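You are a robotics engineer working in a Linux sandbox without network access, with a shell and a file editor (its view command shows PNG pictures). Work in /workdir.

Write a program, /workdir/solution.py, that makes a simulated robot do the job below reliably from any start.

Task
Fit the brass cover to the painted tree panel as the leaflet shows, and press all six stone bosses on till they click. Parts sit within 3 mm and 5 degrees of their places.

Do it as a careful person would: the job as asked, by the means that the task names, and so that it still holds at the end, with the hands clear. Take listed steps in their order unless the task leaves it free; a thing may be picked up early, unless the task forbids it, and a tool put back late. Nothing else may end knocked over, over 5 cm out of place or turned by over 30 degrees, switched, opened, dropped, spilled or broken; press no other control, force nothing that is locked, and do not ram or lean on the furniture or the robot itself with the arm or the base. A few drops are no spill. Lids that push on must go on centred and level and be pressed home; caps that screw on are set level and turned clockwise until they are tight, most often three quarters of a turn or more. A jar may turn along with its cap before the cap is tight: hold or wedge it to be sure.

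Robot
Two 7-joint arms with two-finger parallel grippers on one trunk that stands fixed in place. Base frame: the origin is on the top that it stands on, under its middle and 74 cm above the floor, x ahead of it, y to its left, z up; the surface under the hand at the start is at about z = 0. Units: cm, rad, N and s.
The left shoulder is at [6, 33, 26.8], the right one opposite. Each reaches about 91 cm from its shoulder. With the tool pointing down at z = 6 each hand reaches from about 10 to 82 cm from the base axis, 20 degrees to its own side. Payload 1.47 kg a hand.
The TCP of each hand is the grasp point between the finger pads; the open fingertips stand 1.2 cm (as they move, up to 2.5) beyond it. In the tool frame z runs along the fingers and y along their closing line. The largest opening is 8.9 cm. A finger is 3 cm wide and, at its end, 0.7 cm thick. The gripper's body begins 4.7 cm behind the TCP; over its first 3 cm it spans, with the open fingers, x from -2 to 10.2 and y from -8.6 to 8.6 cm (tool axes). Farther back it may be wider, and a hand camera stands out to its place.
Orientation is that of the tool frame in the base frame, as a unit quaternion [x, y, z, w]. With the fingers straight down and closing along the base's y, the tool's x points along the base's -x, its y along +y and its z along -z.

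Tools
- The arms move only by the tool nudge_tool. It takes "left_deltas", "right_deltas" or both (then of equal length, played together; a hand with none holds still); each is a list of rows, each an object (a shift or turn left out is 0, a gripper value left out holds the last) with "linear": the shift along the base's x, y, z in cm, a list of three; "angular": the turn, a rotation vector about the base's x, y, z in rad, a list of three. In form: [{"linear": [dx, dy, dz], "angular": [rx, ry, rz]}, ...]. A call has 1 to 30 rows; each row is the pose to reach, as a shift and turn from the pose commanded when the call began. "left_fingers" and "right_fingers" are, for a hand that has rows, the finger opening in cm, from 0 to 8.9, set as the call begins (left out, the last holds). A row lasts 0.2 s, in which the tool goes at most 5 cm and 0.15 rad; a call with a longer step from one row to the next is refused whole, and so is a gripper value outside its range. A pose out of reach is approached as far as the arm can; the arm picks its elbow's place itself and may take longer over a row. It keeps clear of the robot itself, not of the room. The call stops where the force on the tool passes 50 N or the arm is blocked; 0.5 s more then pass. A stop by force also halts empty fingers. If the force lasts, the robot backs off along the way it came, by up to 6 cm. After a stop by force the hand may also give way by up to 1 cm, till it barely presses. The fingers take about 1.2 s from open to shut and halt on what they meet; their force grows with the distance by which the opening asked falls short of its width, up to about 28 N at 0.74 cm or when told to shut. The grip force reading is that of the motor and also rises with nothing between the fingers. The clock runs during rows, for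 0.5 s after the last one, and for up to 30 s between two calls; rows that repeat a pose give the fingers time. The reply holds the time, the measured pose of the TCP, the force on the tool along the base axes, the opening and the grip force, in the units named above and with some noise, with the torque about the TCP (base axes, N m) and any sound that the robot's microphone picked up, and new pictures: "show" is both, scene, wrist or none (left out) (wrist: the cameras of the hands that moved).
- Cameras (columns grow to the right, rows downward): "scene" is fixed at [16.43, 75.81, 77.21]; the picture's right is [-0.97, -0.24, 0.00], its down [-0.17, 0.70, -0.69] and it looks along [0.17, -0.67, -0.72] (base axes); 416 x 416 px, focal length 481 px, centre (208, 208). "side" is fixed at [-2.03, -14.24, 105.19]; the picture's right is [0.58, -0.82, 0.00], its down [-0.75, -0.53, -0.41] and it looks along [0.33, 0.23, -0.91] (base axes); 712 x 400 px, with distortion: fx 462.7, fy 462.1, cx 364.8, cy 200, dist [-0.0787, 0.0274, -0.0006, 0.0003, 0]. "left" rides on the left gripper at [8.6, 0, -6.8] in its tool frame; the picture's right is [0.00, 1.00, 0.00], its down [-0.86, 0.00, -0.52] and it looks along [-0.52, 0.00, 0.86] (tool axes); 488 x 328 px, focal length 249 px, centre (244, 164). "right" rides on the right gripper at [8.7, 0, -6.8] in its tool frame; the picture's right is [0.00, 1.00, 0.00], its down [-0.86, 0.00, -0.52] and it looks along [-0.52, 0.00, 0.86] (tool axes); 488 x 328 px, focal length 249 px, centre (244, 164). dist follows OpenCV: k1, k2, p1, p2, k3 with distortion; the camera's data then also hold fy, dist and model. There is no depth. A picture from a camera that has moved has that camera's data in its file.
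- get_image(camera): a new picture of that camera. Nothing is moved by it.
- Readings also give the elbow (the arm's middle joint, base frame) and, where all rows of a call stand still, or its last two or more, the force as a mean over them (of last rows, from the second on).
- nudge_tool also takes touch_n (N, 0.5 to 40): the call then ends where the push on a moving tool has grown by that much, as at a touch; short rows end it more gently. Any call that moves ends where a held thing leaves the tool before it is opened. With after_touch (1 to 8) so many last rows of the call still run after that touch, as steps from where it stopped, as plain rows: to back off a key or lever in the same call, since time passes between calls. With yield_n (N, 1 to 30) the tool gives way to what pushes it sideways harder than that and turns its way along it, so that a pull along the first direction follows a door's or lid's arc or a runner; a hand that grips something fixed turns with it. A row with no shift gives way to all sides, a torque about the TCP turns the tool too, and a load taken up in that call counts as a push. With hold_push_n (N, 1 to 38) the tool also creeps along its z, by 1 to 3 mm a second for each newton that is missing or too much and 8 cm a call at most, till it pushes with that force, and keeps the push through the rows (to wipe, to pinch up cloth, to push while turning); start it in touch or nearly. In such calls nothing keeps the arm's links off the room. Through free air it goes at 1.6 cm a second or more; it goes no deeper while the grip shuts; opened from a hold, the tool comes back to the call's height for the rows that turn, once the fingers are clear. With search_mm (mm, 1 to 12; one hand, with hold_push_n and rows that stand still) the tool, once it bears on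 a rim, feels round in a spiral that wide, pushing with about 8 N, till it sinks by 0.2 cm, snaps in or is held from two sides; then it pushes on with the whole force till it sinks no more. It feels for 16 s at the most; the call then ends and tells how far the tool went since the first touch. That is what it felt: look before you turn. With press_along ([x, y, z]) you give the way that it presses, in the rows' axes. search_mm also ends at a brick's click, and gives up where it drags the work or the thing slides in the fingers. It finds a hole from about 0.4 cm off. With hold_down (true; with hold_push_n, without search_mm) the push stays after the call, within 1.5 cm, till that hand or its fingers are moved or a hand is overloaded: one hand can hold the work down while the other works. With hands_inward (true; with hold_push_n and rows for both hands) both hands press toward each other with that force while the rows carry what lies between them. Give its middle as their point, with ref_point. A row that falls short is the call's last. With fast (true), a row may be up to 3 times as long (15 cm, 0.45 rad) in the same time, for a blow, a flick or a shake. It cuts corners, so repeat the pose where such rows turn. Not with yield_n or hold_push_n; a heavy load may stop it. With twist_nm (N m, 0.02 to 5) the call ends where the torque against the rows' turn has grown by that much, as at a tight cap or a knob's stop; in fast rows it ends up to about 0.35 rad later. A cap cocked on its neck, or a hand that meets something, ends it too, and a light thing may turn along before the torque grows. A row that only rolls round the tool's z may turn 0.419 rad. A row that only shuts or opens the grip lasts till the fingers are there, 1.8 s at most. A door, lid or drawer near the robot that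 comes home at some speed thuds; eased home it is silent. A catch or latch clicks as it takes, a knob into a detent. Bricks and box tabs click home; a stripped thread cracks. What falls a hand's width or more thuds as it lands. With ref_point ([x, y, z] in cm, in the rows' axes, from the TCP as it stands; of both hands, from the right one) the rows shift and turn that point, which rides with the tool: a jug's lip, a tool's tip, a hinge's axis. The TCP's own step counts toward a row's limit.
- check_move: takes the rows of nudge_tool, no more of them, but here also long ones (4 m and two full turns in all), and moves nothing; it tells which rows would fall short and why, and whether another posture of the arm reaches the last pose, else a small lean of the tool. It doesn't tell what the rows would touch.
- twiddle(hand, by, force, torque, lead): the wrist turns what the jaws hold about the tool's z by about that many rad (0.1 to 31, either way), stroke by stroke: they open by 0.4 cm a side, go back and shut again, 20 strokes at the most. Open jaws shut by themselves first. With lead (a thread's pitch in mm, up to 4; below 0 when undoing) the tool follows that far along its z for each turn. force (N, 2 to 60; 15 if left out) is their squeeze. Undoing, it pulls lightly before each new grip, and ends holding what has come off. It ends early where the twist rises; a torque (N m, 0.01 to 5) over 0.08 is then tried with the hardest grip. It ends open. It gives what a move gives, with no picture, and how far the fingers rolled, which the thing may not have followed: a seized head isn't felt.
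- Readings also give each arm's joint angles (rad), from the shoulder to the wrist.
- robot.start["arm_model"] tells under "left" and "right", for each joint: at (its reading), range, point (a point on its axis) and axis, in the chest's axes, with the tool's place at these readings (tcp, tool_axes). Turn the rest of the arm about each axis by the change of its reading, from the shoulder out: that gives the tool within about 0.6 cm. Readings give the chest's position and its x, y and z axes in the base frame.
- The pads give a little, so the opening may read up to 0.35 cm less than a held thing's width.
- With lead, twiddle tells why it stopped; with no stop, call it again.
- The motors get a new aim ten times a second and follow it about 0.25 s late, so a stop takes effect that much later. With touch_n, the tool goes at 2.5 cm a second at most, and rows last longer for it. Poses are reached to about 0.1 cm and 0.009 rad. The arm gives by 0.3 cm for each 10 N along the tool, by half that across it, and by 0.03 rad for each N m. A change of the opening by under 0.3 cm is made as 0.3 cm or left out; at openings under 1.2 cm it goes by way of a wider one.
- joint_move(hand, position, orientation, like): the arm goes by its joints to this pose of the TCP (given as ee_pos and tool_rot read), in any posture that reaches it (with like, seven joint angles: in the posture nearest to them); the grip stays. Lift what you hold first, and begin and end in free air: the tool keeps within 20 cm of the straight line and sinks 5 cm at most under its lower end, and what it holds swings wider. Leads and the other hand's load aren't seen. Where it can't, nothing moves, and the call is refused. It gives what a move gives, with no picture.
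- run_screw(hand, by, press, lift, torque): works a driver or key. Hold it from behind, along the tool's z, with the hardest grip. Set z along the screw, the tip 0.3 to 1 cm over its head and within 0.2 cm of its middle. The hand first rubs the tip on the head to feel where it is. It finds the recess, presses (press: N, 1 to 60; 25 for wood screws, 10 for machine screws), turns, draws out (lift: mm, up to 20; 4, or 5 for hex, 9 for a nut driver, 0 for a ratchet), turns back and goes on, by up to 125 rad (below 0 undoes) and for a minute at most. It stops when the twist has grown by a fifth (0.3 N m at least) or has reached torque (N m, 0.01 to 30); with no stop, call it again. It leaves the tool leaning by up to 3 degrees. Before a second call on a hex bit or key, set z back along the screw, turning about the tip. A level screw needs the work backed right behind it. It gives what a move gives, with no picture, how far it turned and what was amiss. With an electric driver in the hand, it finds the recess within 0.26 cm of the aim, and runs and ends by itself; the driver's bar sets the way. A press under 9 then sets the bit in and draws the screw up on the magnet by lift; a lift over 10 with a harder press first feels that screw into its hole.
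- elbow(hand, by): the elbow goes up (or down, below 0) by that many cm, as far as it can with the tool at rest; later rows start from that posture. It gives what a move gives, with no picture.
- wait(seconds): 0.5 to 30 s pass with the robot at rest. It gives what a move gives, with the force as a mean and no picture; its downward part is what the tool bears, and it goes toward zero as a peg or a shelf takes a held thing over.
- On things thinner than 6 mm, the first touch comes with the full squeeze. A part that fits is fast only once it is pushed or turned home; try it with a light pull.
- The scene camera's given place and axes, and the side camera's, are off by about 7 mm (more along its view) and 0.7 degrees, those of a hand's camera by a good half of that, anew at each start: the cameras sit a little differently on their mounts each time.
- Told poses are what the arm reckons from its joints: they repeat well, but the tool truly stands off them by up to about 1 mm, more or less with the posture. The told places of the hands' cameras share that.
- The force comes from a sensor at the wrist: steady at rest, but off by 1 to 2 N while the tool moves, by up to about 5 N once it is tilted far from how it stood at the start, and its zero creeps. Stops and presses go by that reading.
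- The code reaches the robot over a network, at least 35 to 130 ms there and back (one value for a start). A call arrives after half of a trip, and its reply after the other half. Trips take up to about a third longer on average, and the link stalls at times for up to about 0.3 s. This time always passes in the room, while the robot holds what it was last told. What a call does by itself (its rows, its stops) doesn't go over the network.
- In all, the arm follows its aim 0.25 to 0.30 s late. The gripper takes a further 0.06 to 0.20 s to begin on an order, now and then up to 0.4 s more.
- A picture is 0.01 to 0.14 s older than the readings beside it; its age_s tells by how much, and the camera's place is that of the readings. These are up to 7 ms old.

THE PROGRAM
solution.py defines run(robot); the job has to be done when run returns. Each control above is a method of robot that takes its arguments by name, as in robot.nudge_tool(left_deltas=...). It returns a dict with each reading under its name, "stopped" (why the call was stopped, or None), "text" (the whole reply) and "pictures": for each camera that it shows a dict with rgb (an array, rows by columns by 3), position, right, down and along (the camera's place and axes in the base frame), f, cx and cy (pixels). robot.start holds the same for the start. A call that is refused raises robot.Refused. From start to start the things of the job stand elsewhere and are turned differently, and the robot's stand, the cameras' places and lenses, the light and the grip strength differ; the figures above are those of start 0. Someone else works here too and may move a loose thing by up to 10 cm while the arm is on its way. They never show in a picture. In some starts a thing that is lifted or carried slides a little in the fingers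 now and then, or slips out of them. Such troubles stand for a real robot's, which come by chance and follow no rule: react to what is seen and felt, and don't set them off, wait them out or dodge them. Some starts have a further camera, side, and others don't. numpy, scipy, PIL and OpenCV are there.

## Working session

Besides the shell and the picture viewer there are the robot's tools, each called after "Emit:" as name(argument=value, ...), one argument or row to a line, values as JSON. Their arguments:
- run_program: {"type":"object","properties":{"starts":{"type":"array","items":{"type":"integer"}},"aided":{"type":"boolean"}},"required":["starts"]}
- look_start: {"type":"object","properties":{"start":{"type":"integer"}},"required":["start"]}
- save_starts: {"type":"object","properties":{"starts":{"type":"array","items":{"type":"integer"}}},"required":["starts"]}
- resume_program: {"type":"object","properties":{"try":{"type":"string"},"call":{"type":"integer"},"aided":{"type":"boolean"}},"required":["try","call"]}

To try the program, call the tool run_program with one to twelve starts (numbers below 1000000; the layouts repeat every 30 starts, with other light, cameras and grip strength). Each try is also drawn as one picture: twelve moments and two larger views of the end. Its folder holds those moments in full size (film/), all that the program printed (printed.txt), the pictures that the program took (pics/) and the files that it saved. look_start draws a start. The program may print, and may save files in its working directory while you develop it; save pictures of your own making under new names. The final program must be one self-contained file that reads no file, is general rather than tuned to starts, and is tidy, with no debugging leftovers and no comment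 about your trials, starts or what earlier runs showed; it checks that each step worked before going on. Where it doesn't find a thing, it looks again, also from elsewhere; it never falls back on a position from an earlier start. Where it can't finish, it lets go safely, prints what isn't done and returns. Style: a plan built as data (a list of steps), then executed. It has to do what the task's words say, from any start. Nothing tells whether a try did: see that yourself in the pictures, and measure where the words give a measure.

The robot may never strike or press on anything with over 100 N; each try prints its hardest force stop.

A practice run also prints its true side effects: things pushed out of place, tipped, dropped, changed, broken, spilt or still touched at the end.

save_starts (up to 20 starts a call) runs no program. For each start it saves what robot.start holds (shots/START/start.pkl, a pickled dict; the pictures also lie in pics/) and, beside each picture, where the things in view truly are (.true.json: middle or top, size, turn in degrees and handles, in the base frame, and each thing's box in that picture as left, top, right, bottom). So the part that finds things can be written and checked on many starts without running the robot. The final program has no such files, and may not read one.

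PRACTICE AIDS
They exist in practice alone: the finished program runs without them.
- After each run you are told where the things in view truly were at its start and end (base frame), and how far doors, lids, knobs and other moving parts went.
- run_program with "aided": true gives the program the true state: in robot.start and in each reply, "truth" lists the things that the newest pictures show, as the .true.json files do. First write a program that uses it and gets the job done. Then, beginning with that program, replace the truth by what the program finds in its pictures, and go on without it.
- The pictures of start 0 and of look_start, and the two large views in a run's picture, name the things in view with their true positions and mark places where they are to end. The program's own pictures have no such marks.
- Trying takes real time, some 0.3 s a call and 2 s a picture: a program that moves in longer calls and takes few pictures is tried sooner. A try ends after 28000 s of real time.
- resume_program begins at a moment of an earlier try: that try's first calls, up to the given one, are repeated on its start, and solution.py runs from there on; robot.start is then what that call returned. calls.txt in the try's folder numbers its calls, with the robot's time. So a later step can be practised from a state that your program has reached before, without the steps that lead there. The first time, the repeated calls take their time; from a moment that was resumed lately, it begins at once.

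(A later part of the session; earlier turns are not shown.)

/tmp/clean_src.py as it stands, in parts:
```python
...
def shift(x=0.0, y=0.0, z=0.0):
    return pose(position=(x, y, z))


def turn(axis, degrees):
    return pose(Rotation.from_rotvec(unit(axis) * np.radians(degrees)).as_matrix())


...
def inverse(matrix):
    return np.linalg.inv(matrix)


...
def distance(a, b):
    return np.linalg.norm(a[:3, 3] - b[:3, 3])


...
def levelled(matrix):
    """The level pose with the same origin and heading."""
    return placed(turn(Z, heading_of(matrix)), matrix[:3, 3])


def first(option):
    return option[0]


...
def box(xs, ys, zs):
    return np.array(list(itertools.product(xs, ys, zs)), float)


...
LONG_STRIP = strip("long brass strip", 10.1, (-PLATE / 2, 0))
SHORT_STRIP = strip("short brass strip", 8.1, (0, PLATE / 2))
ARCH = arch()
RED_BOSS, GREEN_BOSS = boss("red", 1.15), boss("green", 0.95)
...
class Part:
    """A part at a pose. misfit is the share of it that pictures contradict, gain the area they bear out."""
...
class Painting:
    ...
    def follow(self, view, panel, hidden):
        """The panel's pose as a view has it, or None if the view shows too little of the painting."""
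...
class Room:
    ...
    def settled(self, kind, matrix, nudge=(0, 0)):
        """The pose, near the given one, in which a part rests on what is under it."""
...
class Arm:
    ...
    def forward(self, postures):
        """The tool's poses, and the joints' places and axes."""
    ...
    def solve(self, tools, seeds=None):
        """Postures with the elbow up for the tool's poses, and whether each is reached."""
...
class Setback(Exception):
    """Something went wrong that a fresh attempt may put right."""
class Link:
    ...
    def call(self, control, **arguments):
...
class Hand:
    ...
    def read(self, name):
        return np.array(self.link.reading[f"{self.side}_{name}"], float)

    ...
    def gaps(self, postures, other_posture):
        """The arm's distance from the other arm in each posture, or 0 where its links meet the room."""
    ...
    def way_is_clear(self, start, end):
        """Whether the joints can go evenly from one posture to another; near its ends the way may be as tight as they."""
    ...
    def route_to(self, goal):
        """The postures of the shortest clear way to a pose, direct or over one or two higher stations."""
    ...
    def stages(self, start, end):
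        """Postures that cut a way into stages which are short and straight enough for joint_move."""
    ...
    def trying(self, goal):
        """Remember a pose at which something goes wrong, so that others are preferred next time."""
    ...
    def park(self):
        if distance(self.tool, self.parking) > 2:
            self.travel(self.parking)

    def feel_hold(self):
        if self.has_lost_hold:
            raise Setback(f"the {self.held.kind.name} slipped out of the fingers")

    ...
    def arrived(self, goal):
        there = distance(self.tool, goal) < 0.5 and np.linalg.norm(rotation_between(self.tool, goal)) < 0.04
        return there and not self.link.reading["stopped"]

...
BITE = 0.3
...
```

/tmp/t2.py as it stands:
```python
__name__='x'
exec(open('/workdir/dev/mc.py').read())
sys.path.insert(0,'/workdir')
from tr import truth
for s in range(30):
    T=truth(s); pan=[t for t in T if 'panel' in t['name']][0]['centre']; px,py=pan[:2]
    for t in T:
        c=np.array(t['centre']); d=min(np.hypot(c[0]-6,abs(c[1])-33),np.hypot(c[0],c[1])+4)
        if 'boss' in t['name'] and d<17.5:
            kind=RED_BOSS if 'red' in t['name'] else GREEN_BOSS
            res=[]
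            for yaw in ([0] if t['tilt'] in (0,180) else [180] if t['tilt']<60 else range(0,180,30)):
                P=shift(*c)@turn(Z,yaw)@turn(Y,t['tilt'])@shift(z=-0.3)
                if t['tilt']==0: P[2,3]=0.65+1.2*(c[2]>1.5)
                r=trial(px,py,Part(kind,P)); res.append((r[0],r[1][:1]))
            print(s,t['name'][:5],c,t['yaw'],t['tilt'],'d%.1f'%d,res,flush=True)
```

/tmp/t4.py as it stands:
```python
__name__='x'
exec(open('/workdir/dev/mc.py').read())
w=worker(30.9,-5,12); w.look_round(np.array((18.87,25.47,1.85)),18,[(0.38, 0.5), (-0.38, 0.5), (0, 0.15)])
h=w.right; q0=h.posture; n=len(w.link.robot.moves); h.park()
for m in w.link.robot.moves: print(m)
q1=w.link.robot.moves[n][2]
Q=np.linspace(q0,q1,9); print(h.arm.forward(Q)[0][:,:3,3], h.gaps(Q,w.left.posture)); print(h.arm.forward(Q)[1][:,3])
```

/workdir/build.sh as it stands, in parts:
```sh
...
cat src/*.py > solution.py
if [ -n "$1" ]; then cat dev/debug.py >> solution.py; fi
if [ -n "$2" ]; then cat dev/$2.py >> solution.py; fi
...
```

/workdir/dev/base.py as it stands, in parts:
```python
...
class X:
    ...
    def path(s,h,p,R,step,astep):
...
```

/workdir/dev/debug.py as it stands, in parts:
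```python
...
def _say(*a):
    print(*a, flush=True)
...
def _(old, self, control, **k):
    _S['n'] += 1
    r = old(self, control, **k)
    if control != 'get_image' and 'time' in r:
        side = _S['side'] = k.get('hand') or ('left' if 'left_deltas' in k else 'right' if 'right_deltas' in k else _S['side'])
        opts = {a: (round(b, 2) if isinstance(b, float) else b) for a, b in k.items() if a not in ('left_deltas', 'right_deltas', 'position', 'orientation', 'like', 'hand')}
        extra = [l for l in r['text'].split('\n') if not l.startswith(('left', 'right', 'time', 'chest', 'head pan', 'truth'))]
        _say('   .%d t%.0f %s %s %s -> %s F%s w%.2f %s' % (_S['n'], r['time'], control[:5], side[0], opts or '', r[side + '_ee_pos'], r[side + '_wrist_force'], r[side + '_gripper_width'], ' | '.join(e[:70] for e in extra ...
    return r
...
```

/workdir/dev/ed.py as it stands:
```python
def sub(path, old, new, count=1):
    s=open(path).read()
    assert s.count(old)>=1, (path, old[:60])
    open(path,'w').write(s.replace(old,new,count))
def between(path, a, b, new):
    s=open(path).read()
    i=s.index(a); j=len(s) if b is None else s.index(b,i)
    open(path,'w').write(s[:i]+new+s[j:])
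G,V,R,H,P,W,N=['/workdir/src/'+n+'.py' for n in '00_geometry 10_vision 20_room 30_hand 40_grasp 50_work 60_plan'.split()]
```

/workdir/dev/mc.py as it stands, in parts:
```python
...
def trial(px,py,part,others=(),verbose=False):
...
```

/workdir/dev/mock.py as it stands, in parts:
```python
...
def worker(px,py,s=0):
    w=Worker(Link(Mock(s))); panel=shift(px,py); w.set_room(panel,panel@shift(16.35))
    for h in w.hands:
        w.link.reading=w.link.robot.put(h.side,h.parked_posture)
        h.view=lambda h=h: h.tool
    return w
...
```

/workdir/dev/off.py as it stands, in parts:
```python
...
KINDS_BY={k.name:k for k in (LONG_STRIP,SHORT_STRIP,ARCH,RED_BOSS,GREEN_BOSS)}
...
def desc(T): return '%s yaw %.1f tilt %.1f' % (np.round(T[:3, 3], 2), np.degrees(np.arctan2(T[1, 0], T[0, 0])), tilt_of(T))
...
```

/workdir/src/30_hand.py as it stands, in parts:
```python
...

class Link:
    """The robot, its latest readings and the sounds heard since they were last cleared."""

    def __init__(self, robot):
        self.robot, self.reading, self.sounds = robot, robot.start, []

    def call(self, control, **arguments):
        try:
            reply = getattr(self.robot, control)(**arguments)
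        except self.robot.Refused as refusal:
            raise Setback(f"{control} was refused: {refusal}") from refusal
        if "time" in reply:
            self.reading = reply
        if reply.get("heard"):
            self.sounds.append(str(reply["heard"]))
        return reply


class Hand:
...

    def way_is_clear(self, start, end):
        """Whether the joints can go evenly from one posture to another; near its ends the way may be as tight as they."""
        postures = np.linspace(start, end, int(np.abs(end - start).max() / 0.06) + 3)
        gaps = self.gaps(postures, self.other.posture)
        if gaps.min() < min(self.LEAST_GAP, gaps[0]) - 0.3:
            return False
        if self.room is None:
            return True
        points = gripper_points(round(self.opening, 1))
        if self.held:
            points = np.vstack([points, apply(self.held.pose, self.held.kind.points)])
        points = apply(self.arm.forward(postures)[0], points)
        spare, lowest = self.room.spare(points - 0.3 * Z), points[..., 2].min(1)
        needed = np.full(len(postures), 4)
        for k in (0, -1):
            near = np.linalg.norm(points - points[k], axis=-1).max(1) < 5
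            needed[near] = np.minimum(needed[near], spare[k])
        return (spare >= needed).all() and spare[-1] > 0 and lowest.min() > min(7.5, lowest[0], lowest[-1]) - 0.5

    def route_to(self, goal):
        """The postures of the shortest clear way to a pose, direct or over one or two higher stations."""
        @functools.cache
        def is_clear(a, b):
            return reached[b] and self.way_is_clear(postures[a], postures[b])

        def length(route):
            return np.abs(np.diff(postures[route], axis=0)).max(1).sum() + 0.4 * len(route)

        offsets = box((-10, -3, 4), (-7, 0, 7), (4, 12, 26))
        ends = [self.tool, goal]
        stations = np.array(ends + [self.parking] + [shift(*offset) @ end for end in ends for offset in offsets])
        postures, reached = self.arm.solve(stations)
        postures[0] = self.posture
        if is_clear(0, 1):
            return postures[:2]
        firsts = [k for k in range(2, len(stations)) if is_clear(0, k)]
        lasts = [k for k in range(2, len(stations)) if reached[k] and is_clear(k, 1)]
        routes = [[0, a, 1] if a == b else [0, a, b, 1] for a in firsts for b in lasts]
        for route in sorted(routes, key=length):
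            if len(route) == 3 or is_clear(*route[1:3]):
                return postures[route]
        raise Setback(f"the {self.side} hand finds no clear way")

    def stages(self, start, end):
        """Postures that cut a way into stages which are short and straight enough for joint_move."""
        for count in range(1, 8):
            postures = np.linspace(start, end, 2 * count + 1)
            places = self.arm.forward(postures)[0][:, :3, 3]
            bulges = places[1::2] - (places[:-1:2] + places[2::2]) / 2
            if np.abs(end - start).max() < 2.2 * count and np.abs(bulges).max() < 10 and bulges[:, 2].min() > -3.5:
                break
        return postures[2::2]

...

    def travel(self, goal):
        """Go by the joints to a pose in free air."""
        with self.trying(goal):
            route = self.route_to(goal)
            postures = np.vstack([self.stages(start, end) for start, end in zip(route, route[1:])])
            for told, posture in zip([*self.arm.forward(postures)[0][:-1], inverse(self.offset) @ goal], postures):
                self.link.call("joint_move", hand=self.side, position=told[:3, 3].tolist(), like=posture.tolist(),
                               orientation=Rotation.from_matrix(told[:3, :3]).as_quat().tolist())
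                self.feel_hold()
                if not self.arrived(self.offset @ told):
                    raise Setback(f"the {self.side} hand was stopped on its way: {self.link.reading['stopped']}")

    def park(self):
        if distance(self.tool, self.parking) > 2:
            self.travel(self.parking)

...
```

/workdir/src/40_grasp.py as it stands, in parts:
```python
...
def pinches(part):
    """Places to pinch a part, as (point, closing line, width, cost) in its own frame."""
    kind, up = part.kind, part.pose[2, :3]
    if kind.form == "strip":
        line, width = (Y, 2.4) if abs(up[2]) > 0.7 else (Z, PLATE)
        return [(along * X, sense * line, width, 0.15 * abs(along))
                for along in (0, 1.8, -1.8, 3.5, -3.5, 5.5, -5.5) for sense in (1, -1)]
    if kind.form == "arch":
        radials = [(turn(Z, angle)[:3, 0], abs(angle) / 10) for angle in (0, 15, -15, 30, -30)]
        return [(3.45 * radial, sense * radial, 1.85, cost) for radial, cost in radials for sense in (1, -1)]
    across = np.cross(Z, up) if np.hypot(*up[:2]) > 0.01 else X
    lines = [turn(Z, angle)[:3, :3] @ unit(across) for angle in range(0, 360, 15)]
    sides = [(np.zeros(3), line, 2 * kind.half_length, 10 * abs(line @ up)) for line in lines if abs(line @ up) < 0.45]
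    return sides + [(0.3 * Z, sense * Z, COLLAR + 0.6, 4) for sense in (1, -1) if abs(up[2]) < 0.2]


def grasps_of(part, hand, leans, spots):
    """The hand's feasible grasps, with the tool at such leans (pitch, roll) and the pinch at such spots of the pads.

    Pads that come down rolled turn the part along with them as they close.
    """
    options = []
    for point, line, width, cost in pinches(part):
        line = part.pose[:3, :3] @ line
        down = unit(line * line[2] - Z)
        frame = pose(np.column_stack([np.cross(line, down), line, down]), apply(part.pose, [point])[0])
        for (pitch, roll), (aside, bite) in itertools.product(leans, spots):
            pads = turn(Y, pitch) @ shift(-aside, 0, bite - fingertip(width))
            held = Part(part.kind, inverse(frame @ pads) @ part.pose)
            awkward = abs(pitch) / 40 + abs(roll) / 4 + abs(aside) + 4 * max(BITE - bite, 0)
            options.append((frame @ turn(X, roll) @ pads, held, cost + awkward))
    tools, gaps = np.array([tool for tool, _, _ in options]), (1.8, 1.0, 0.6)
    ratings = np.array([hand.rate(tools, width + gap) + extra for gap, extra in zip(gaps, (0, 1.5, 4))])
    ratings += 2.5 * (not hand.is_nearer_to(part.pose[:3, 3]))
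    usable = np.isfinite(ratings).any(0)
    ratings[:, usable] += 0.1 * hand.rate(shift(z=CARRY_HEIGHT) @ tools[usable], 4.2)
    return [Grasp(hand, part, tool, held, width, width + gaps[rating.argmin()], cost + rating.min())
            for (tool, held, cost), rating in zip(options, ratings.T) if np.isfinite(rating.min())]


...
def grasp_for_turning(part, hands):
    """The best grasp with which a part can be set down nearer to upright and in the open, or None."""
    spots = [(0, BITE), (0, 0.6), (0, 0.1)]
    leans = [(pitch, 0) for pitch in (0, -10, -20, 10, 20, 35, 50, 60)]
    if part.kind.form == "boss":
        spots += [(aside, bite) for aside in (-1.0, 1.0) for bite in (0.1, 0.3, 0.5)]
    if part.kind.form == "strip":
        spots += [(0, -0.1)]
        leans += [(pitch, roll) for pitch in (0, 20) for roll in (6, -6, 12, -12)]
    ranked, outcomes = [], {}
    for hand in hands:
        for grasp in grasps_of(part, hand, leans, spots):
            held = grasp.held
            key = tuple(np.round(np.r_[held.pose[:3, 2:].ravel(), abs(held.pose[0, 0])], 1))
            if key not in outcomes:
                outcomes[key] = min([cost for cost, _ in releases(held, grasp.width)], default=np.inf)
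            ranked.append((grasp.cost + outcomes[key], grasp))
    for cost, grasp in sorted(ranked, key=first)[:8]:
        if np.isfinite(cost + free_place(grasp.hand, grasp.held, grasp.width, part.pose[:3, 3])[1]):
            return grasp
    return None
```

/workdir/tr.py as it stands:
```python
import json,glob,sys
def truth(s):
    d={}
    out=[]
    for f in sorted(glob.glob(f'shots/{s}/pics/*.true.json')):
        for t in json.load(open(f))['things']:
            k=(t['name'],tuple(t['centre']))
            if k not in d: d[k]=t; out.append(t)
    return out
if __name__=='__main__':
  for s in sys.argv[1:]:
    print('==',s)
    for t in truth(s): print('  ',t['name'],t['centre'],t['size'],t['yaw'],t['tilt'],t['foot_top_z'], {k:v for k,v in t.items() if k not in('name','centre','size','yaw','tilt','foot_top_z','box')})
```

```bash
cd /workdir && python3 - <<'E'
exec(open('dev/ed.py').read())
sub(H,'''class Link:''','''class Refusal(Setback):
    """The robot would not carry out a call."""


class Link:''')
sub(H,'raise Setback(f"{control} was refused','raise Refusal(f"{control} was refused')
sub(H,'''    def way_is_clear(self, start, end):''','''    def way_is_clear(self, start, end, least_gap):''')
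sub(H,'''        gaps = self.gaps(postures, self.other.posture)
        if gaps.min() < min(self.LEAST_GAP, gaps[0]) - 0.3:
            return False
''','''        if self.gaps(postures, self.other.posture).min() < least_gap - 0.3:
            return False
''')
between(H,'    def route_to(','    def stages(','''    def routes_to(self, goal):
        """The postures of clear ways to a pose, direct or over one or two higher stations: wide and short ones first."""
        @functools.cache
        def is_clear(a, b, gap):
            return reached[b] and self.way_is_clear(postures[a], postures[b], gap)

        def length(route):
            return np.abs(np.diff(postures[route], axis=0)).max(1).sum() + 0.4 * len(route)

        offsets = box((-10, -3, 4, 11), (-7, 0, 7), (4, 12, 26))
        ends = [self.tool, goal]
        stations = np.array(ends + [self.parking] + [shift(*offset) @ end for end in ends for offset in offsets])
        postures, reached = self.arm.solve(stations)
        postures[0] = self.posture
        at_start, at_goal = self.gaps(postures[:2], self.other.posture)
        tight = min(self.LEAST_GAP, at_start)
        for gap in (max(tight, min(self.LEAST_GAP + 4, at_start, at_goal)), tight):
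            if is_clear(0, 1, gap):
                yield postures[:2]
            firsts = [k for k in range(2, len(stations)) if is_clear(0, k, gap)]
            lasts = [k for k in range(2, len(stations)) if reached[k] and is_clear(k, 1, gap)]
            routes = [[0, a, 1] if a == b else [0, a, b, 1] for a in firsts for b in lasts]
            for route in sorted(routes, key=length)[:150]:
                if len(route) == 3 or is_clear(*route[1:3], gap):
                    yield postures[route]

''')
between(H,'    def travel(','    def park(','''    def follow(self, route, goal):
        postures = np.vstack([self.stages(start, end) for start, end in zip(route, route[1:])])
        for told, posture in zip([*self.arm.forward(postures)[0][:-1], inverse(self.offset) @ goal], postures):
            self.link.call("joint_move", hand=self.side, position=told[:3, 3].tolist(), like=posture.tolist(),
                           orientation=Rotation.from_matrix(told[:3, :3]).as_quat().tolist())
            self.feel_hold()
            if not self.arrived(self.offset @ told):
                raise Setback(f"the {self.side} hand was stopped on its way: {self.link.reading['stopped']}")

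    def travel(self, goal):
        """Go by the joints to a pose in free air, by another way if the robot refuses one."""
        with self.trying(goal):
            for passed_over in (0, 1, 4, 12):
                for route in itertools.islice(self.routes_to(goal), passed_over, passed_over + 1):
                    with contextlib.suppress(Refusal):
                        return self.follow(route, goal)
            raise Setback(f"the {self.side} hand finds no clear way")

''')
sub('dev/debug.py','''    r = old(self, control, **k)
''','''    try:
        r = old(self, control, **k)
    except Refusal:
        _say('   REFUSED', control, {a: np.round(b, 2).tolist() for a, b in k.items() if a in ('position', 'like')}); raise
''')
E
OMP_NUM_THREADS=1 python3 /tmp/t4.py | head -8;  OMP_NUM_THREADS=1 python3 /tmp/t2.py | grep -c -v NO
export OMP_NUM_THREADS=1 OPENBLAS_NUM_THREADS=1; time (timeout 400 python3 dev/mc.py arch 1 40 hard > /tmp/mc_1.txt 2>&1 &  timeout 400 python3 dev/mc.py long 2 40 hard > /tmp/mc_2.txt 2>&1; wait); cat /tmp/mc_[12].txt | cut -d' ' -f1,2 | sort | uniq -c; cat /tmp/mc_[12].txt | grep -v "^ok"
```

```text
('right', array([46.23, -9.88, 27.97]), array([ 0.32, -0.04,  0.05,  1.96,  0.33,  1.26, -0.98]))
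('right', array([20.  , 16.92, 11.75]), array([ 1.02,  0.3 ,  0.11,  2.06,  0.67,  0.86, -1.96]))
('right', array([31.  , 16.92, 15.75]), array([ 0.83,  0.41,  0.11,  1.76,  0.54,  1.1 , -1.97]))
('right', array([26.84, 28.77, 11.75]), array([ 0.96,  0.73,  0.17,  1.4 ,  0.48,  1.04, -1.77]))
('right', array([28.14, 20.12,  8.6 ]), array([ 0.87,  0.55,  0.16,  1.77,  0.56,  0.93, -1.97]))
('right', array([ 49.01, -15.42,  31.47]), array([ 0.17, -0.03,  0.08,  1.84,  0.28,  1.39, -1.06]))
('right', array([ 28.45, -46.11,  46.  ]), array([-0.53, -0.61, -0.  ,  1.9 ,  0.  ,  1.85, -0.14]))
('right', array([ 38.45, -46.11,  42.  ]), array([-0.38, -0.38, -0.  ,  1.86,  0.  ,  1.66,  0.  ]))
21
      7 NOGRASP arch
      4 NOGRASP long
     33 ok arch
     36 ok long
NOGRASP arch panel 35.9 -5 at 14.2 20.8 yaw 14 tilt 0 dbase 14.7 dpost 25.2 dleaf 38.4 [] 0s
NOGRASP arch panel 35.9 -5 at 19.8 39.8 yaw -35 tilt 0 dbase 15.4 dpost 44.5 dleaf 40.3 [] 1s
NOGRASP arch panel 35.9 -10 at 58.4 16.2 yaw -50 tilt 0 dbase 55.0 dpost 60.6 dleaf 5.2 [] 0s
NOGRASP arch panel 30.9 0 at 19.5 -35.2 yaw 167 tilt 0 dbase 13.6 dpost 40.2 dleaf 31.2 [] 0s
NOGRASP arch panel 30.9 -15 at 15.9 -39.7 yaw 13 tilt 0 dbase 12.0 dpost 42.8 dleaf 31.5 [] 1s
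NOGRASP arch panel 30.9 -10 at 20.1 -26.1 yaw -145 tilt 0 dbase 15.7 dpost 32.9 dleaf 27.2 [] 0s
NOGRASP arch panel 35.9 -10 at 19.2 36.5 yaw -179 tilt 0 dbase 13.7 dpost 41.3 dleaf 41.7 [] 0s
NOGRASP long panel 30.9 -10 at 10.2 -16.9 yaw -48 tilt 5 dbase 16.6 dpost 19.7 dleaf 37.1 [] 1s
NOGRASP long panel 35.9 -15 at 13.0 24.6 yaw 62 tilt 0 dbase 11.0 dpost 27.9 dleaf 43.4 [] 1s
NOGRASP long panel 30.9 0 at 12.2 -24.6 yaw 118 tilt 5 dbase 10.4 dpost 27.5 dleaf 35.2 [] 1s
NOGRASP long panel 30.9 -15 at 17.3 26.6 yaw 59 tilt 7 dbase 13.0 dpost 31.8 dleaf 36.4 [] 1s
real	2m0.420s
user	2m56.845s
sys	0m0.600s
```

```bash
cd /workdir && python3 tr.py 0 12 29 14 | grep "arch\|==" | cut -c1-120; python3 tr.py 12 | cut -c1-110;  grep "SUR.*strip" runs/015_start12/printed.txt | head -4
```

```text
== 0
   brass arch [21.2, -19.4, 1.6] [9.4, 5.4, 1.2] 167.0 12 [-0.1, 3.4] {}
== 12
   brass arch [21.1, -28.3, 1.8] [9.4, 5.4, 1.2] -80.0 0 [1.2, 2.4] {}
== 29
   brass arch [33.8, -24.2, 1.8] [9.4, 5.4, 1.2] 173.0 0 [1.2, 2.4] {}
== 14
   brass arch [31.8, -27.7, 1.8] [9.4, 5.4, 1.2] -18.0 0 [1.2, 2.4] {}
== 12
   long brass strip [25.3, 35.7, 1.7] [20.2, 2.4, 1.2] 93.0 6 [0.0, 3.5] {}
   long brass strip [32.9, 18.5, 1.8] [20.2, 2.4, 1.2] 0.0 0 [1.2, 2.4] {}
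   short brass strip [42.4, -33.9, 1.8] [16.2, 2.4, 1.2] 88.0 0 [1.2, 2.4] {}
   short brass strip [33.5, -38.1, 1.8] [16.2, 2.4, 1.2] 98.0 0 [1.2, 2.4] {}
   brass arch [21.1, -28.3, 1.8] [9.4, 5.4, 1.2] -80.0 0 [1.2, 2.4] {}
   red stone boss [31.9, 33.9, 2.2] [2.3, 2.3, 1.9] 70.0 0 [1.2, 3.1] {}
   red stone boss [43.8, 3.6, 2.2] [2.3, 2.3, 1.9] 8.0 0 [1.2, 3.1] {}
   red stone boss [37.7, 30.8, 2.2] [2.3, 2.3, 1.9] -28.0 0 [1.2, 3.1] {}
   red stone boss [11.2, 20.2, 1.2] [2.3, 2.3, 1.9] 84.0 86 [-0.1, 2.4] {}
   green stone boss [43.6, 24.5, 2.2] [1.9, 1.9, 1.9] -11.0 0 [1.2, 3.1] {}
   green stone boss [18.8, 25.5, 2.2] [1.9, 1.9, 1.9] 12.0 0 [1.2, 3.1] {}
   brass cover leaflet [56.9, -5.0, 13.3] [42.0, 19.3, 26.5] -90.0 0 [0.0, 26.5] {}
   painted tree panel [30.9, -5.0, 3.5] [16.2, 20.2, 4.5] -90.0 0 [1.2, 5.7] {}
   brass cover work board [30.9, -5.0, 1.0] [80.0, 30.0, 1.9] -90.0 0 [0.0, 1.9] {}
 SUR#0 short brass strip v13 [ 42.29 -33.95   1.8 ] yaw 87.5 tilt 0.0 misfit 0.023 gain 0.74
 SUR#1 short brass strip v13 [ 33.37 -38.18   1.8 ] yaw 98.0 tilt 0.0 misfit 0.025 gain 0.44
 SUR#2 long brass strip v13 [32.83 18.4   1.8 ] yaw -0.2 tilt 0.0 misfit 0.043 gain 0.69
 SUR#3 long brass strip v13 [25.37 35.48  1.73] yaw 92.7 tilt 6.4 misfit 0.040 gain 0.34
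```

```bash
cd /workdir && python3 - <<'E'
exec(open('dev/ed.py').read())
sub(P,"for angle in (0, 15, -15, 30, -30)]","for angle in range(-45, 46, 15)]")
E
cat > /tmp/t5.py <<'E'
__name__='x'
exec(open('/workdir/dev/mc.py').read())
sys.path.insert(0,'/workdir')
from tr import truth
for s in map(int,sys.argv[1:]):
    T=truth(s); pan=[t for t in T if 'panel' in t['name']][0]['centre']; px,py=pan[:2]; room=worker(px,py).room
    parts=[]
    for t in T:
        k=KINDS_BY.get(t['name']); c=np.array(t['centre'],float)
        if k is None: continue
        if k is ARCH: P=shift(*c)@turn(Z,t['yaw']+90)@shift(-1.65)
        elif k.form=='strip': P=shift(*c)@turn(Z,t['yaw'])@turn(X,90*(t['tilt']>60))
        else: P=shift(*c)@turn(Z,t['yaw'])@turn(Y,t['tilt'])@shift(z=-0.3)
        if k.form!='boss' and 0<t['tilt']<60: P=room.settled(k,P,(0.1,0.1))
        if t['tilt']==0: P=levelled(P)
        parts.append(Part(k,P))
    line=[]
    for k in (LONG_STRIP,LONG_STRIP,SHORT_STRIP,SHORT_STRIP,RED_BOSS,RED_BOSS,RED_BOSS,RED_BOSS,ARCH,GREEN_BOSS,GREEN_BOSS):
        for p in [p for p in parts if p.kind is k]:
            r=trial(px,py,p,[o for o in parts if o is not p]) if k.form!='boss' or min(distance(p.pose,o.pose)-o.kind.half_length for o in parts if o is not p)<5 else ('ok',['-'])
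            if r[0]=='ok': parts.remove(p); line.append(k.name[0]+':'+r[1][0]); break
            line.append('!!%s %s %s'%(r[0],k.name[:5],desc(p.pose)))
    print(s,' '.join(line),flush=True)
E
export OMP_NUM_THREADS=1; (timeout 570 python3 /tmp/t5.py $(seq 0 14) > /tmp/a.txt 2>&1 & timeout 570 python3 /tmp/t5.py $(seq 15 29) > /tmp/b.txt 2>&1; wait); cat /tmp/a.txt /tmp/b.txt
```

```text
Traceback (most recent call last):
  File "/tmp/t5.py", line 20, in <module>
    r=trial(px,py,p,[o for o in parts if o is not p]) if k.form!='boss' or min(distance(p.pose,o.pose)-o.kind.half_length for o in parts if o is not p)<5 else ('ok',['-'])
                                                                           ~~~^^^^^^^^^^^^^^^^^^^^^^^^^^^^^^^^^^^^^^^^^^^^^^^^^^^^^^^^^^^^^^^^^^^^^^^^^
ValueError: min() iterable argument is empty
Traceback (most recent call last):
  File "/tmp/t5.py", line 20, in <module>
    r=trial(px,py,p,[o for o in parts if o is not p]) if k.form!='boss' or min(distance(p.pose,o.pose)-o.kind.half_length for o in parts if o is not p)<5 else ('ok',['-'])
                                                                           ~~~^^^^^^^^^^^^^^^^^^^^^^^^^^^^^^^^^^^^^^^^^^^^^^^^^^^^^^^^^^^^^^^^^^^^^^^^^
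ValueError: min() iterable argument is empty
```

```bash
cd /workdir && sed -i 's/min(distance(p.pose,o.pose)-o.kind.half_length for o in parts if o is not p)<5/min([distance(p.pose,o.pose)-o.kind.half_length for o in parts if o is not p]+[9])<5/' /tmp/t5.py && cp /tmp/t5.py dev/layouts.py
export OMP_NUM_THREADS=1; (timeout 570 python3 /tmp/t5.py $(seq 0 14) > /tmp/a.txt 2>&1 & timeout 570 python3 /tmp/t5.py $(seq 15 29) > /tmp/b.txt 2>&1; wait); cat /tmp/a.txt /tmp/b.txt
```

```text
0 l:l0/4 l:l0/1 s:r0/0 s:r0/1 r:- r:- r:- r:- b:r14/5 g:- g:-
1 l:l0/1 l:l0/2 s:r0/1 s:r0/1 r:- r:- r:- r:- b:l10/11 g:- g:-
2 l:l0/0 l:l27/4 s:r0/0 s:r0/1 r:- r:- r:- r:- b:r16/3 g:l0/0 g:-
3 l:l0/0 l:l0/1 s:r11/1 s:r0/1 r:- r:l0/0 r:- r:- b:l0/7 g:- g:-
4 l:l0/0 l:l0/2 s:r0/0 s:r0/1 r:- r:- r:- r:- b:l0/6 g:- g:-
5 l:l0/1 l:l0/1 s:r0/0 s:r0/1 r:- r:- r:- r:- b:r10/6 g:l20/3 g:-
6 l:l20/3 l:l0/1 s:r10/2 s:r0/0 r:l0/0 r:- r:- r:- b:r0/1 g:- g:-
7 l:l0/3 l:l0/2 s:r0/4 s:r0/1 r:- r:- r:- r:- !!NOGRASP brass [ 20.61 -26.13   1.8 ] yaw -167.0 tilt 0.0 g:- g:-
8 l:l0/0 l:l0/2 s:r0/0 s:r0/1 r:l0/0 r:l0/1 r:- r:- b:r0/1 g:- g:-
9 l:l0/2 l:l0/1 s:l0/5 s:r0/0 r:l0/0 r:- r:- r:l0/0 b:l0/3 g:- g:-
10 l:l20/4 l:l0/2 s:r0/1 s:r0/1 r:- r:l0/0 r:- r:- b:l10/9 g:l0/0 g:-
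11 l:l0/1 l:l0/0 s:r0/0 s:r0/1 r:- r:- r:- r:- b:l0/7 g:- g:-
12 l:l20/3 l:l0/1 s:r0/0 s:r0/1 r:- r:- r:- r:- b:l0/7 g:- g:-
13 l:l0/0 l:l0/1 s:r10/0 s:r0/2 r:- r:- r:- r:- b:r24/3 g:- g:-
14 l:l0/0 l:l0/2 s:r0/0 s:r0/1 r:- r:- r:- r:- b:r0/1 g:- g:-
15 l:l10/3 l:l0/1 s:r0/0 s:r0/2 r:- r:- r:- r:- b:l0/3 g:- g:-
16 l:l0/2 l:l20/4 s:r0/1 s:r0/1 r:- r:- r:r20/8 r:- b:l10/6 g:- g:-
17 l:l0/4 l:l0/1 s:r0/4 s:r0/1 r:- r:- r:- r:- b:r0/2 g:- g:-
18 l:l0/1 l:l0/1 s:r0/1 s:r0/1 r:- r:l0/6 r:- r:- b:l0/8 g:- g:-
19 l:l0/1 l:l20/8 s:r0/0 s:r0/0 r:- r:- r:- r:- b:l0/3 g:- g:-
20 l:l0/1 l:l0/0 s:r0/0 s:r0/1 r:- r:- r:- r:- b:l14/10 g:- g:-
21 l:l21/6 l:l0/2 s:r13/1 s:r0/1 r:l0/0 r:- r:- r:- b:l0/5 g:- g:-
22 l:r6/11 l:l0/1 s:r0/1 s:r0/1 r:- r:l20/3 r:- r:- !!NOGRASP brass [ 14.85 -25.26   1.8 ] yaw 2.0 tilt 0.0 g:- g:-
23 l:l0/2 l:l0/1 s:r0/0 s:r0/1 r:- r:- r:l10/2 r:- b:l0/3 g:- g:-
24 l:l0/0 l:l0/0 s:r11/1 s:r0/1 r:- r:- r:- r:- b:r0/5 g:- g:-
25 l:l0/1 l:l0/2 s:r0/4 s:r0/1 r:- r:- r:- r:- b:l0/5 g:- g:-
26 l:l0/2 l:l0/0 s:r0/0 s:r0/1 r:- r:- r:- r:- b:l0/4 g:- g:-
27 l:l0/0 l:l0/2 s:r11/1 s:r0/1 r:- r:- r:- r:- b:l0/5 g:- g:-
28 l:l0/0 l:l0/1 s:r0/1 s:r0/1 r:- r:- r:- r:- b:l0/7 g:- g:-
29 l:r0/14 l:l0/2 s:r0/1 s:r0/1 r:- r:- r:- r:- b:r0/1 g:- g:-
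```

```bash
cd /workdir && for s in 0 1 2 11 12 15 25 27 29; do echo "== $s $(grep ROOM runs/015_start$s/printed.txt | tail -1)"; grep "HOVER" runs/015_start$s/printed.txt | awk '{printf "%s%s %s %s %s | ", substr($2,1,1), "", $(NF-8), $(NF-7), $(NF-6)} END {print ""}' | cut -c1-10 >/dev/null; grep "HOVER" runs/015_start$s/printed.txt | sed 's/.*HOVER \(.\).*ERR(tool) \(\[[^]]*\]\).*tilt \(.*\)/\1\2t\3/' | tr -s ' ' | tr '\n' ' '; echo; echo "  JUDGE $(grep JUDGE runs/015_start$s/printed.txt | sed 's/.*misfit \([0-9.]*\).*/\1/' | tr '\n' ' ')"; done
```

```text
== 0 ROOM panel [35.88  0.    0.  ] yaw 0.2 tilt 0.0 leaflet [16.28  0.21]
l[-0. 0.06 -0.02]t0 l[-0.09 0.03 -0.04]t0 s[-0.05 0.08 -0.08]t1 s[0.18 0.14 0.25]t0 s[-0.02 0.07 0.01]t0 r[-0.14 0.07 0.02]t0 r[-0.05 -0. 0.06]t0 r[-0.07 0.05 -0.24]t0 
  JUDGE 0.017 0.003 0.027 0.002 0.042 0.052 0.041 
== 1 ROOM panel [30.9  -5.02  0.  ] yaw 0.0 tilt 0.0 leaflet [16.33  0.09]
l[-0.06 0.07 -0.11]t0 l[-0.07 -0.02 -0.12]t1 s[-0.01 -0. 0. ]t0 s[-0.05 -0.03 0.01]t0 r[-0.03 0.05 -0.07]t0 r[ 0.03 -0.06 -0.01]t0 r[-0.03 0.01 0.01]t0 r[-0.13 -0.15 0.04]t0 b[-0.05 0.03 0.01]t0 g[-0.07 -0.02 -0.05]t0 g[-0.08 -0.06 -0.07]t1 
  JUDGE 0.017 0.005 0.007 0.012 0.055 0.047 0.058 0.051 0.126 0.112 0.102 0.056 0.015 0.008 0.093 0.069 0.055 0.077 0.086 0.044 0.122 0.111 
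== 2 ROOM panel [ 35.92 -10.04   0.  ] yaw -0.0 tilt 0.0 leaflet [16.57 -4.84]
l[-0.09 0.06 -0.03]t0 l[-0.01 0.04 -0.03]t0 s[ 0.08 -0. 0.19]t0 s[ 0.03 -0. -0.01]t0 r[-0.11 0.02 -0.06]t1 r[-0.18 -0.06 -0.04]t0 r[-0.15 -0.1 -0.05]t0 r[-0.17 -0.06 -0.09]t0 b[-0.09 -0.02 0.09]t0 g[-0.22 -0.14 -0.03]t0 g[-0.27 -0.03 0.02]t0 
  JUDGE 0.006 0.005 0.035 0.021 0.045 0.044 0.053 0.041 0.077 0.092 0.094 0.056 0.024 0.017 0.067 0.083 0.069 0.087 0.097 0.055 0.145 0.127 
== 11 ROOM panel [ 35.92 -15.01   0.  ] yaw 0.1 tilt 0.0 leaflet [16.12 -0.02]
l[0.04 0.02 0.03]t0 l[ 0. 0.06 -0.03]t0 s[ 0.04 0.03 -0.01]t1 s[ 0.02 -0.09 -0.01]t0 r[-0.13 0.02 -0.01]t1 r[-0.08 0.07 0.04]t0 r[-0.16 -0.02 -0.06]t0 r[-0.04 0.01 0.01]t0 b[-0.04 -0.03 -0.04]t1 g[-0.08 0.05 0.02]t0 g[-0.1 0. -0.08]t1 
  JUDGE 0.018 0.008 0.048 0.021 0.041 0.039 0.030 0.031 0.086 0.053 0.053 0.055 0.009 0.013 0.066 0.079 0.065 0.092 0.093 0.077 0.141 0.122 
== 12 ROOM panel [30.98 -4.97  0.  ] yaw -0.1 tilt 0.0 leaflet [16.4  -0.02]
l[ 0.15 -0.04 0.01]t0 l[ 0.14 -0.08 -0.01]t0 s[-0.04 -0.15 -0.02]t0 s[-0.15 -0.13 -0.05]t0 r[-0.02 0.15 0.02]t0 r[-0.11 0.15 0.01]t0 r[-0.11 0.04 -0.01]t0 
  JUDGE 0.012 0.012 0.024 0.013 0.040 0.042 0.035 
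== 15 ROOM panel [ 35.97 -10.13   0.  ] yaw 0.2 tilt 0.0 leaflet [16.65 -4.92]
l[ 0.03 0.05 -0.07]t0 l[-0.03 0.09 0.01]t0 s[ 0.04 -0.08 -0.01]t0 s[ 0.05 -0.09 0.19]t2 r[-0.11 -0.03 -0.04]t0 r[-0.14 -0.08 0. ]t0 r[-0.27 -0.11 0.01]t0 r[-0.29 -0.07 -0.08]t0 b[ 0.03 -0.02 0.03]t0 g[-0.23 -0.02 -0.06]t0 g[-0.16 -0.18 -0.02]t0 
  JUDGE 0.016 0.008 0.026 0.021 0.033 0.039 0.031 0.036 0.123 0.072 0.082 0.043 0.033 0.020 0.086 0.065 0.046 0.082 0.074 0.074 0.127 0.103 
== 25 ROOM panel [30.92 -5.05  0.  ] yaw -0.1 tilt 0.0 leaflet [16.18  0.11]
l[-0.01 -0.05 -0.08]t0 l[-0.01 -0.04 -0.06]t0 s[-0.04 -0.16 -0.01]t0 s[ 0.03 -0.09 0.06]t0 r[-0.05 0. -0.01]t1 r[ 0.03 -0.01 0.01]t1 r[-0.1 -0.01 0.02]t0 r[-0.13 -0.05 -0. ]t0 b[ 0.03 -0.11 0.4 ]t0 b[ 0.08 -0.08 0.3 ]t0 g[-0.04 0.01 -0.04]t0 g[-0.02 0.01 -0.08]t0 
  JUDGE 0.020 0.003 0.048 0.005 0.036 0.040 0.065 0.044 0.149 0.074 0.069 0.048 0.024 0.004 0.067 0.087 0.062 0.109 0.117 0.049 0.140 0.154 
== 27 ROOM panel [ 35.89 -10.02   0.  ] yaw 0.4 tilt 0.0 leaflet [16.33  0.23]
l[-0. 0.05 -0.08]t0 l[0.02 0.01 0.01]t0 s[-0.08 0.01 0.03]t0 s[0.15 0. 0.02]t0 r[ 0.08 -0.07 0.02]t0 r[-0.08 -0. -0.01]t0 r[-0.05 0.02 -0.06]t0 r[-0. -0.04 0.01]t0 b[ 0.04 0.09 -0.02]t0 g[-0.06 -0.03 0.02]t0 g[-0.05 -0.09 0.01]t0 
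  JUDGE 0.007 0.005 0.012 0.037 0.035 0.072 0.043 0.044 0.119 0.075 0.076 0.050 0.028 0.023 0.084 0.066 0.055 0.059 0.074 0.072 0.116 0.101 
== 29 ROOM panel [30.94 -4.91  0.  ] yaw 0.1 tilt 0.0 leaflet [16.34  0.14]
l[ 0.04 0.04 -0.12]t0 l[ 0.02 -0. -0.05]t1 s[-0.11 -0.03 -0.01]t0 s[-0.12 -0.02 -0.04]t1 r[-0.08 0.16 -0.04]t0 r[ 0.02 0.1 -0.11]t0 r[-0.06 0.06 0.03]t0 
  JUDGE 0.005 0.006 0.033 0.006 0.031 0.051 0.060 
```

```bash
cd /workdir && python3 - <<'E'
exec(open('dev/ed.py').read())
sub(P,'''    spots = [(0, BITE), (0, 0.6), (0, 0.1)]
    leans = [(pitch, 0) for pitch in (0, -10, -20, 10, 20, 35, 50, 60)]
    if part.kind.form == "boss":
        spots += [(aside, bite) for aside in (-1.0, 1.0) for bite in (0.1, 0.3, 0.5)]
''','''    spots = [(0, BITE), (0, 0.6), (0, 0.1)] + [(aside, bite) for aside in (-1.0, 1.0) for bite in (0.1, 0.3, 0.5)]
    leans = [(pitch, 0) for pitch in (0, -10, -20, 10, 20, 35, 50, 60)]
''')
E
export OMP_NUM_THREADS=1; (timeout 570 python3 /tmp/t5.py 7 22 1 20 > /tmp/a.txt 2>&1 & timeout 570 python3 /tmp/t5.py 29 10 19 21 16 > /tmp/b.txt 2>&1; wait); cat /tmp/a.txt /tmp/b.txt
```

```text
7 l:l0/3 l:l0/2 s:r0/4 s:r0/1 r:- r:- r:- r:- b:l50/11 g:- g:-
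22 l:r6/11 l:l0/1 s:r0/1 s:r0/1 r:- r:l20/3 r:- r:- b:r35/5 g:- g:-
1 l:l0/1 l:l0/2 s:r0/1 s:r0/1 r:- r:- r:- r:- b:r50/6 g:- g:-
20 l:l0/1 l:l0/0 s:r0/0 s:r0/1 r:- r:- r:- r:- b:r21/4 g:- g:-
29 l:r0/14 l:l0/2 s:r0/1 s:r0/1 r:- r:- r:- r:- b:r0/1 g:- g:-
10 l:l20/3 l:l0/2 s:r0/1 s:r0/1 r:- r:l0/0 r:- r:- b:r35/5 g:l0/0 g:-
19 l:l0/1 l:l20/8 s:r0/0 s:r0/0 r:- r:- r:- r:- b:l0/3 g:- g:-
21 l:l35/5 l:l0/2 s:r13/1 s:r0/1 r:l0/0 r:- r:- r:- b:l0/5 g:- g:-
16 l:l0/2 l:l20/4 s:r0/1 s:r0/1 r:- r:- r:r20/8 r:- b:r20/3 g:- g:-
```

```bash
cd /workdir && python3 - <<'E'
exec(open('dev/ed.py').read())
sub(P,'''            awkward = abs(pitch) / 40 + abs(roll) / 4 + abs(aside) + 4 * max(BITE - bite, 0)
''','''            awkward = abs(pitch) / 40 + abs(roll) / 4 + abs(aside) * min(part.kind.half_length, 4) + 4 * max(BITE - bite, 0)
''')
E
grep -A48 "STEP lay the arch" runs/015_start25/printed.txt | grep -v "joint [lr]  ->" | cut -c1-210; grep -A28 "STEP lay the bottom short" runs/015_start0/printed.txt | grep -v "joint [lr]  ->" | cut -c1-210
```

```text
STEP lay the arch t550
   .369 t557 nudge r {'right_fingers': 8.9} -> [38.3, -46.24, 42.02] F[0.2, 0.4, 0.2] w8.90 
 REC#53 brass arch v99 [ 25.14 -27.56   1.8 ] yaw -64.6 tilt 0.0 misfit 0.012 gain 0.90 TRUE [-0.03  0.02  0.  ] brass a yaw -155.0 tilt 0
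PICK left brass arch tool [ 26.61 -30.67   4.04] yaw 25.4 tilt 180.0 held [-0.   -3.45  2.24] yaw 90.0 tilt 180.0 open 3.7 cost 4.7
   .377 t566 nudge l {'left_fingers': 3.65} -> [34.33, 56.81, 42.0] F[-0.1, 0.2, -0.4] w3.58 
 FIT#54 brass arch [102] [ 25.27 -27.64   1.8 ] yaw -64.2 tilt 0.0 moved [0.13 0.09 0.  ] [0.  0.  0.4] misfit 0.021 gain 0.84
   .382 t576 nudge l  -> [26.62, -30.76, 6.4] F[0.1, 0.1, -0.1] w3.58 
   .383 t578 nudge l {'touch_n': 6} -> [26.78, -30.82, 4.06] F[0.0, 0.1, -0.3] w3.58 
   .384 t580 nudge l {'left_fingers': 0.0} -> [26.78, -30.83, 4.09] F[-0.2, 0.4, -0.2] w1.92 
   .385 t582 nudge l  -> [26.79, -30.81, 10.9] F[-0.1, 0.4, -0.9] w1.92 
 FIT#55 brass arch [103] [ 25.33 -27.78   8.59] yaw -65.7 tilt 0.1 moved [ 0.09 -0.02 -0.03] [-0.1 -0.  -1.6] misfit 0.006 gain 0.70
 HOLD brass arch v103 () changed [-0.02  0.09  0.03] tilt 0.1 ERR(tool) [ 0.03 -0.05 -0.01] brass a yaw -156.0 tilt 0
 HOVER brass arch v104 ERR(tool) [ 0.03 -0.11  0.4 ] brass a yaw -89.0 tilt 0
 PANEL v104 [30.94 -4.91  0.  ] yaw 0.0 tilt 0.0
   .389 t587 nudge l  -> [36.1, -4.79, 9.56] F[-0.3, 0.3, -0.5] w1.92 
   .390 t588 nudge l  -> [36.02, -4.87, 8.98] F[0.2, 0.3, -0.3] w1.92 
   .391 t593 nudge l {'touch_n': 7} -> [36.11, -4.9, 6.99] F[-0.3, 0.6, 0.6] w1.92 stopped in row 20 (left hand): the force on the tool changed by as muc
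   .392 t610 nudge l {'search_mm': 3, 'hold_push_n': 10} -> [36.2, -4.84, 6.9] F[-2.5, 0.4, 6.2] w1.92 the left tool went since the first touch: [0.07, 0.05, -0.1]
 DEPTH False [ 0.1  -0.01  0.38]
SETBACK the brass arch does not go down on its pins
lay the arch: the brass arch does not go down on its pins
   .393 t612 nudge l  -> [36.26, -4.59, 11.14] F[0.3, 0.1, -0.6] w1.92 
 FREE ('[ 33.49 -19.36   4.13] yaw -0.0 tilt 180.0', '[ 33.5  -16.     1.81] yaw -91.6 tilt 0.1') 1.1
   .395 t616 nudge l  -> [33.56, -19.38, 6.58] F[0.1, -0.1, -0.9] w1.92 
   .396 t619 nudge l {'touch_n': 3} -> [33.48, -19.36, 4.5] F[-0.4, 0.0, 0.2] w1.92 stopped in row 10 (left hand): the force on the tool changed by as muc
   .397 t621 nudge l {'left_fingers': 2.65} -> [33.48, -19.36, 4.49] F[-0.3, 0.0, -0.3] w2.59 
   .398 t623 nudge l  -> [33.47, -19.3, 6.99] F[-0.1, 0.3, -0.2] w2.62 
   .399 t624 nudge l  -> [33.47, -19.32, 11.99] F[-0.1, 0.0, -0.1] w2.62 
 REC#56 brass arch v105 [ 33.51 -16.04   1.8 ] yaw -90.7 tilt 0.0 misfit 0.029 gain 0.95 TRUE [0.01 0.06 0.  ] brass a yaw 179.0 tilt 0
PICK right brass arch tool [ 33.47 -19.49   4.04] yaw -0.7 tilt 180.0 held [ 0.   -3.45  2.24] yaw 90.0 tilt 180.0 open 3.7 cost 0.9
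   .409 t640 nudge r {'right_fingers': 3.65} -> [32.27, -16.77, 13.4] F[0.0, 0.3, 0.1] w3.68 
STEP lay the bottom short strip t219
   .139 t221 nudge r {'right_fingers': 8.9} -> [44.82, 0.17, 12.78] F[-0.3, 0.4, -0.5] w8.88 
 REC#23 short brass strip v49 [ 35.44 -30.47   1.8 ] yaw 157.4 tilt 0.0 misfit 0.010 gain 1.18 TRUE [-0.14 -0.03  0.  ] short b yaw -23.0 tilt 0
PICK right short brass strip tool [ 35.44 -30.47   4.03] yaw -22.6 tilt 180.0 held [ 0.   -0.    2.23] yaw 180.0 tilt 180.0 open 4.2 cost 1.0
   .144 t227 nudge r {'right_fingers': 4.2} -> [41.22, -37.94, 18.96] F[0.1, 0.5, -0.4] w4.23 
 FIT#24 short brass strip [51] [ 35.44 -30.46   1.8 ] yaw 157.6 tilt 0.0 moved [ 0.01 -0.01  0.  ] [0.  0.  0.2] misfit 0.008 gain 1.02
   .147 t230 nudge r  -> [35.31, -30.48, 6.49] F[-0.2, 0.5, 0.0] w4.23 
   .148 t232 nudge r {'touch_n': 6} -> [35.31, -30.5, 3.99] F[-0.1, 0.4, -0.2] w4.23 
   .149 t234 nudge r {'right_fingers': 0.0} -> [35.31, -30.5, 4.0] F[0.1, 0.4, -0.1] w2.40 
   .150 t235 nudge r  -> [35.28, -30.53, 10.85] F[-0.1, 0.2, -0.8] w2.40 
 FIT#25 short brass strip [52] [ 35.37 -30.4    8.65] yaw 157.5 tilt 0.5 moved [ 0.09 -0.07 -0.  ] [ 0.   0.1 -0.2] misfit 0.002 gain 0.98
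 HOLD short brass strip v52 () changed [-0.09 -0.07  0.  ] tilt 0.5 ERR(tool) [-0.02  0.12  0.04] short b yaw -23.0 tilt 0
 HOVER short brass strip v53 ERR(tool) [0.18 0.14 0.25] short b yaw 90.0 tilt 0
 PANEL v53 [35.91  0.05  0.  ] yaw 0.3 tilt 0.0
   .154 t239 nudge r  -> [27.07, 0.1, 9.48] F[0.0, 0.5, -1.1] w2.40 
   .155 t240 nudge r  -> [27.09, 0.11, 8.87] F[0.0, 0.2, -0.6] w2.40 
   .156 t243 nudge r {'touch_n': 7} -> [27.12, 0.15, 7.82] F[-0.3, -0.1, 0.3] w2.40 stopped in row 13 (right hand): the force on the tool changed by as mu
   .157 t247 nudge r {'search_mm': 3, 'hold_push_n': 10} -> [26.98, 0.03, 6.92] F[-0.1, 0.1, 0.6] w2.40 the right tool went since the first touch: [-0.14, -0.1, -0.86] | stopped in row 3 (right hand): it sank a
 DEPTH False [-0.09 -0.09  0.52]
SETBACK the short brass strip does not go down on its pins
lay the bottom short strip: the short brass strip does not go down on its pins
   .158 t249 nudge r  -> [26.99, 0.04, 11.54] F[0.1, 0.5, -1.2] w2.40 
 FREE ('[35.12 13.97  4.02] yaw 20.0 tilt 180.0', '[35.   14.    1.81] yaw -160.2 tilt 0.1') 1.4
   .160 t254 nudge r  -> [35.17, 13.94, 6.55] F[-0.1, 0.3, -1.0] w2.40 
```

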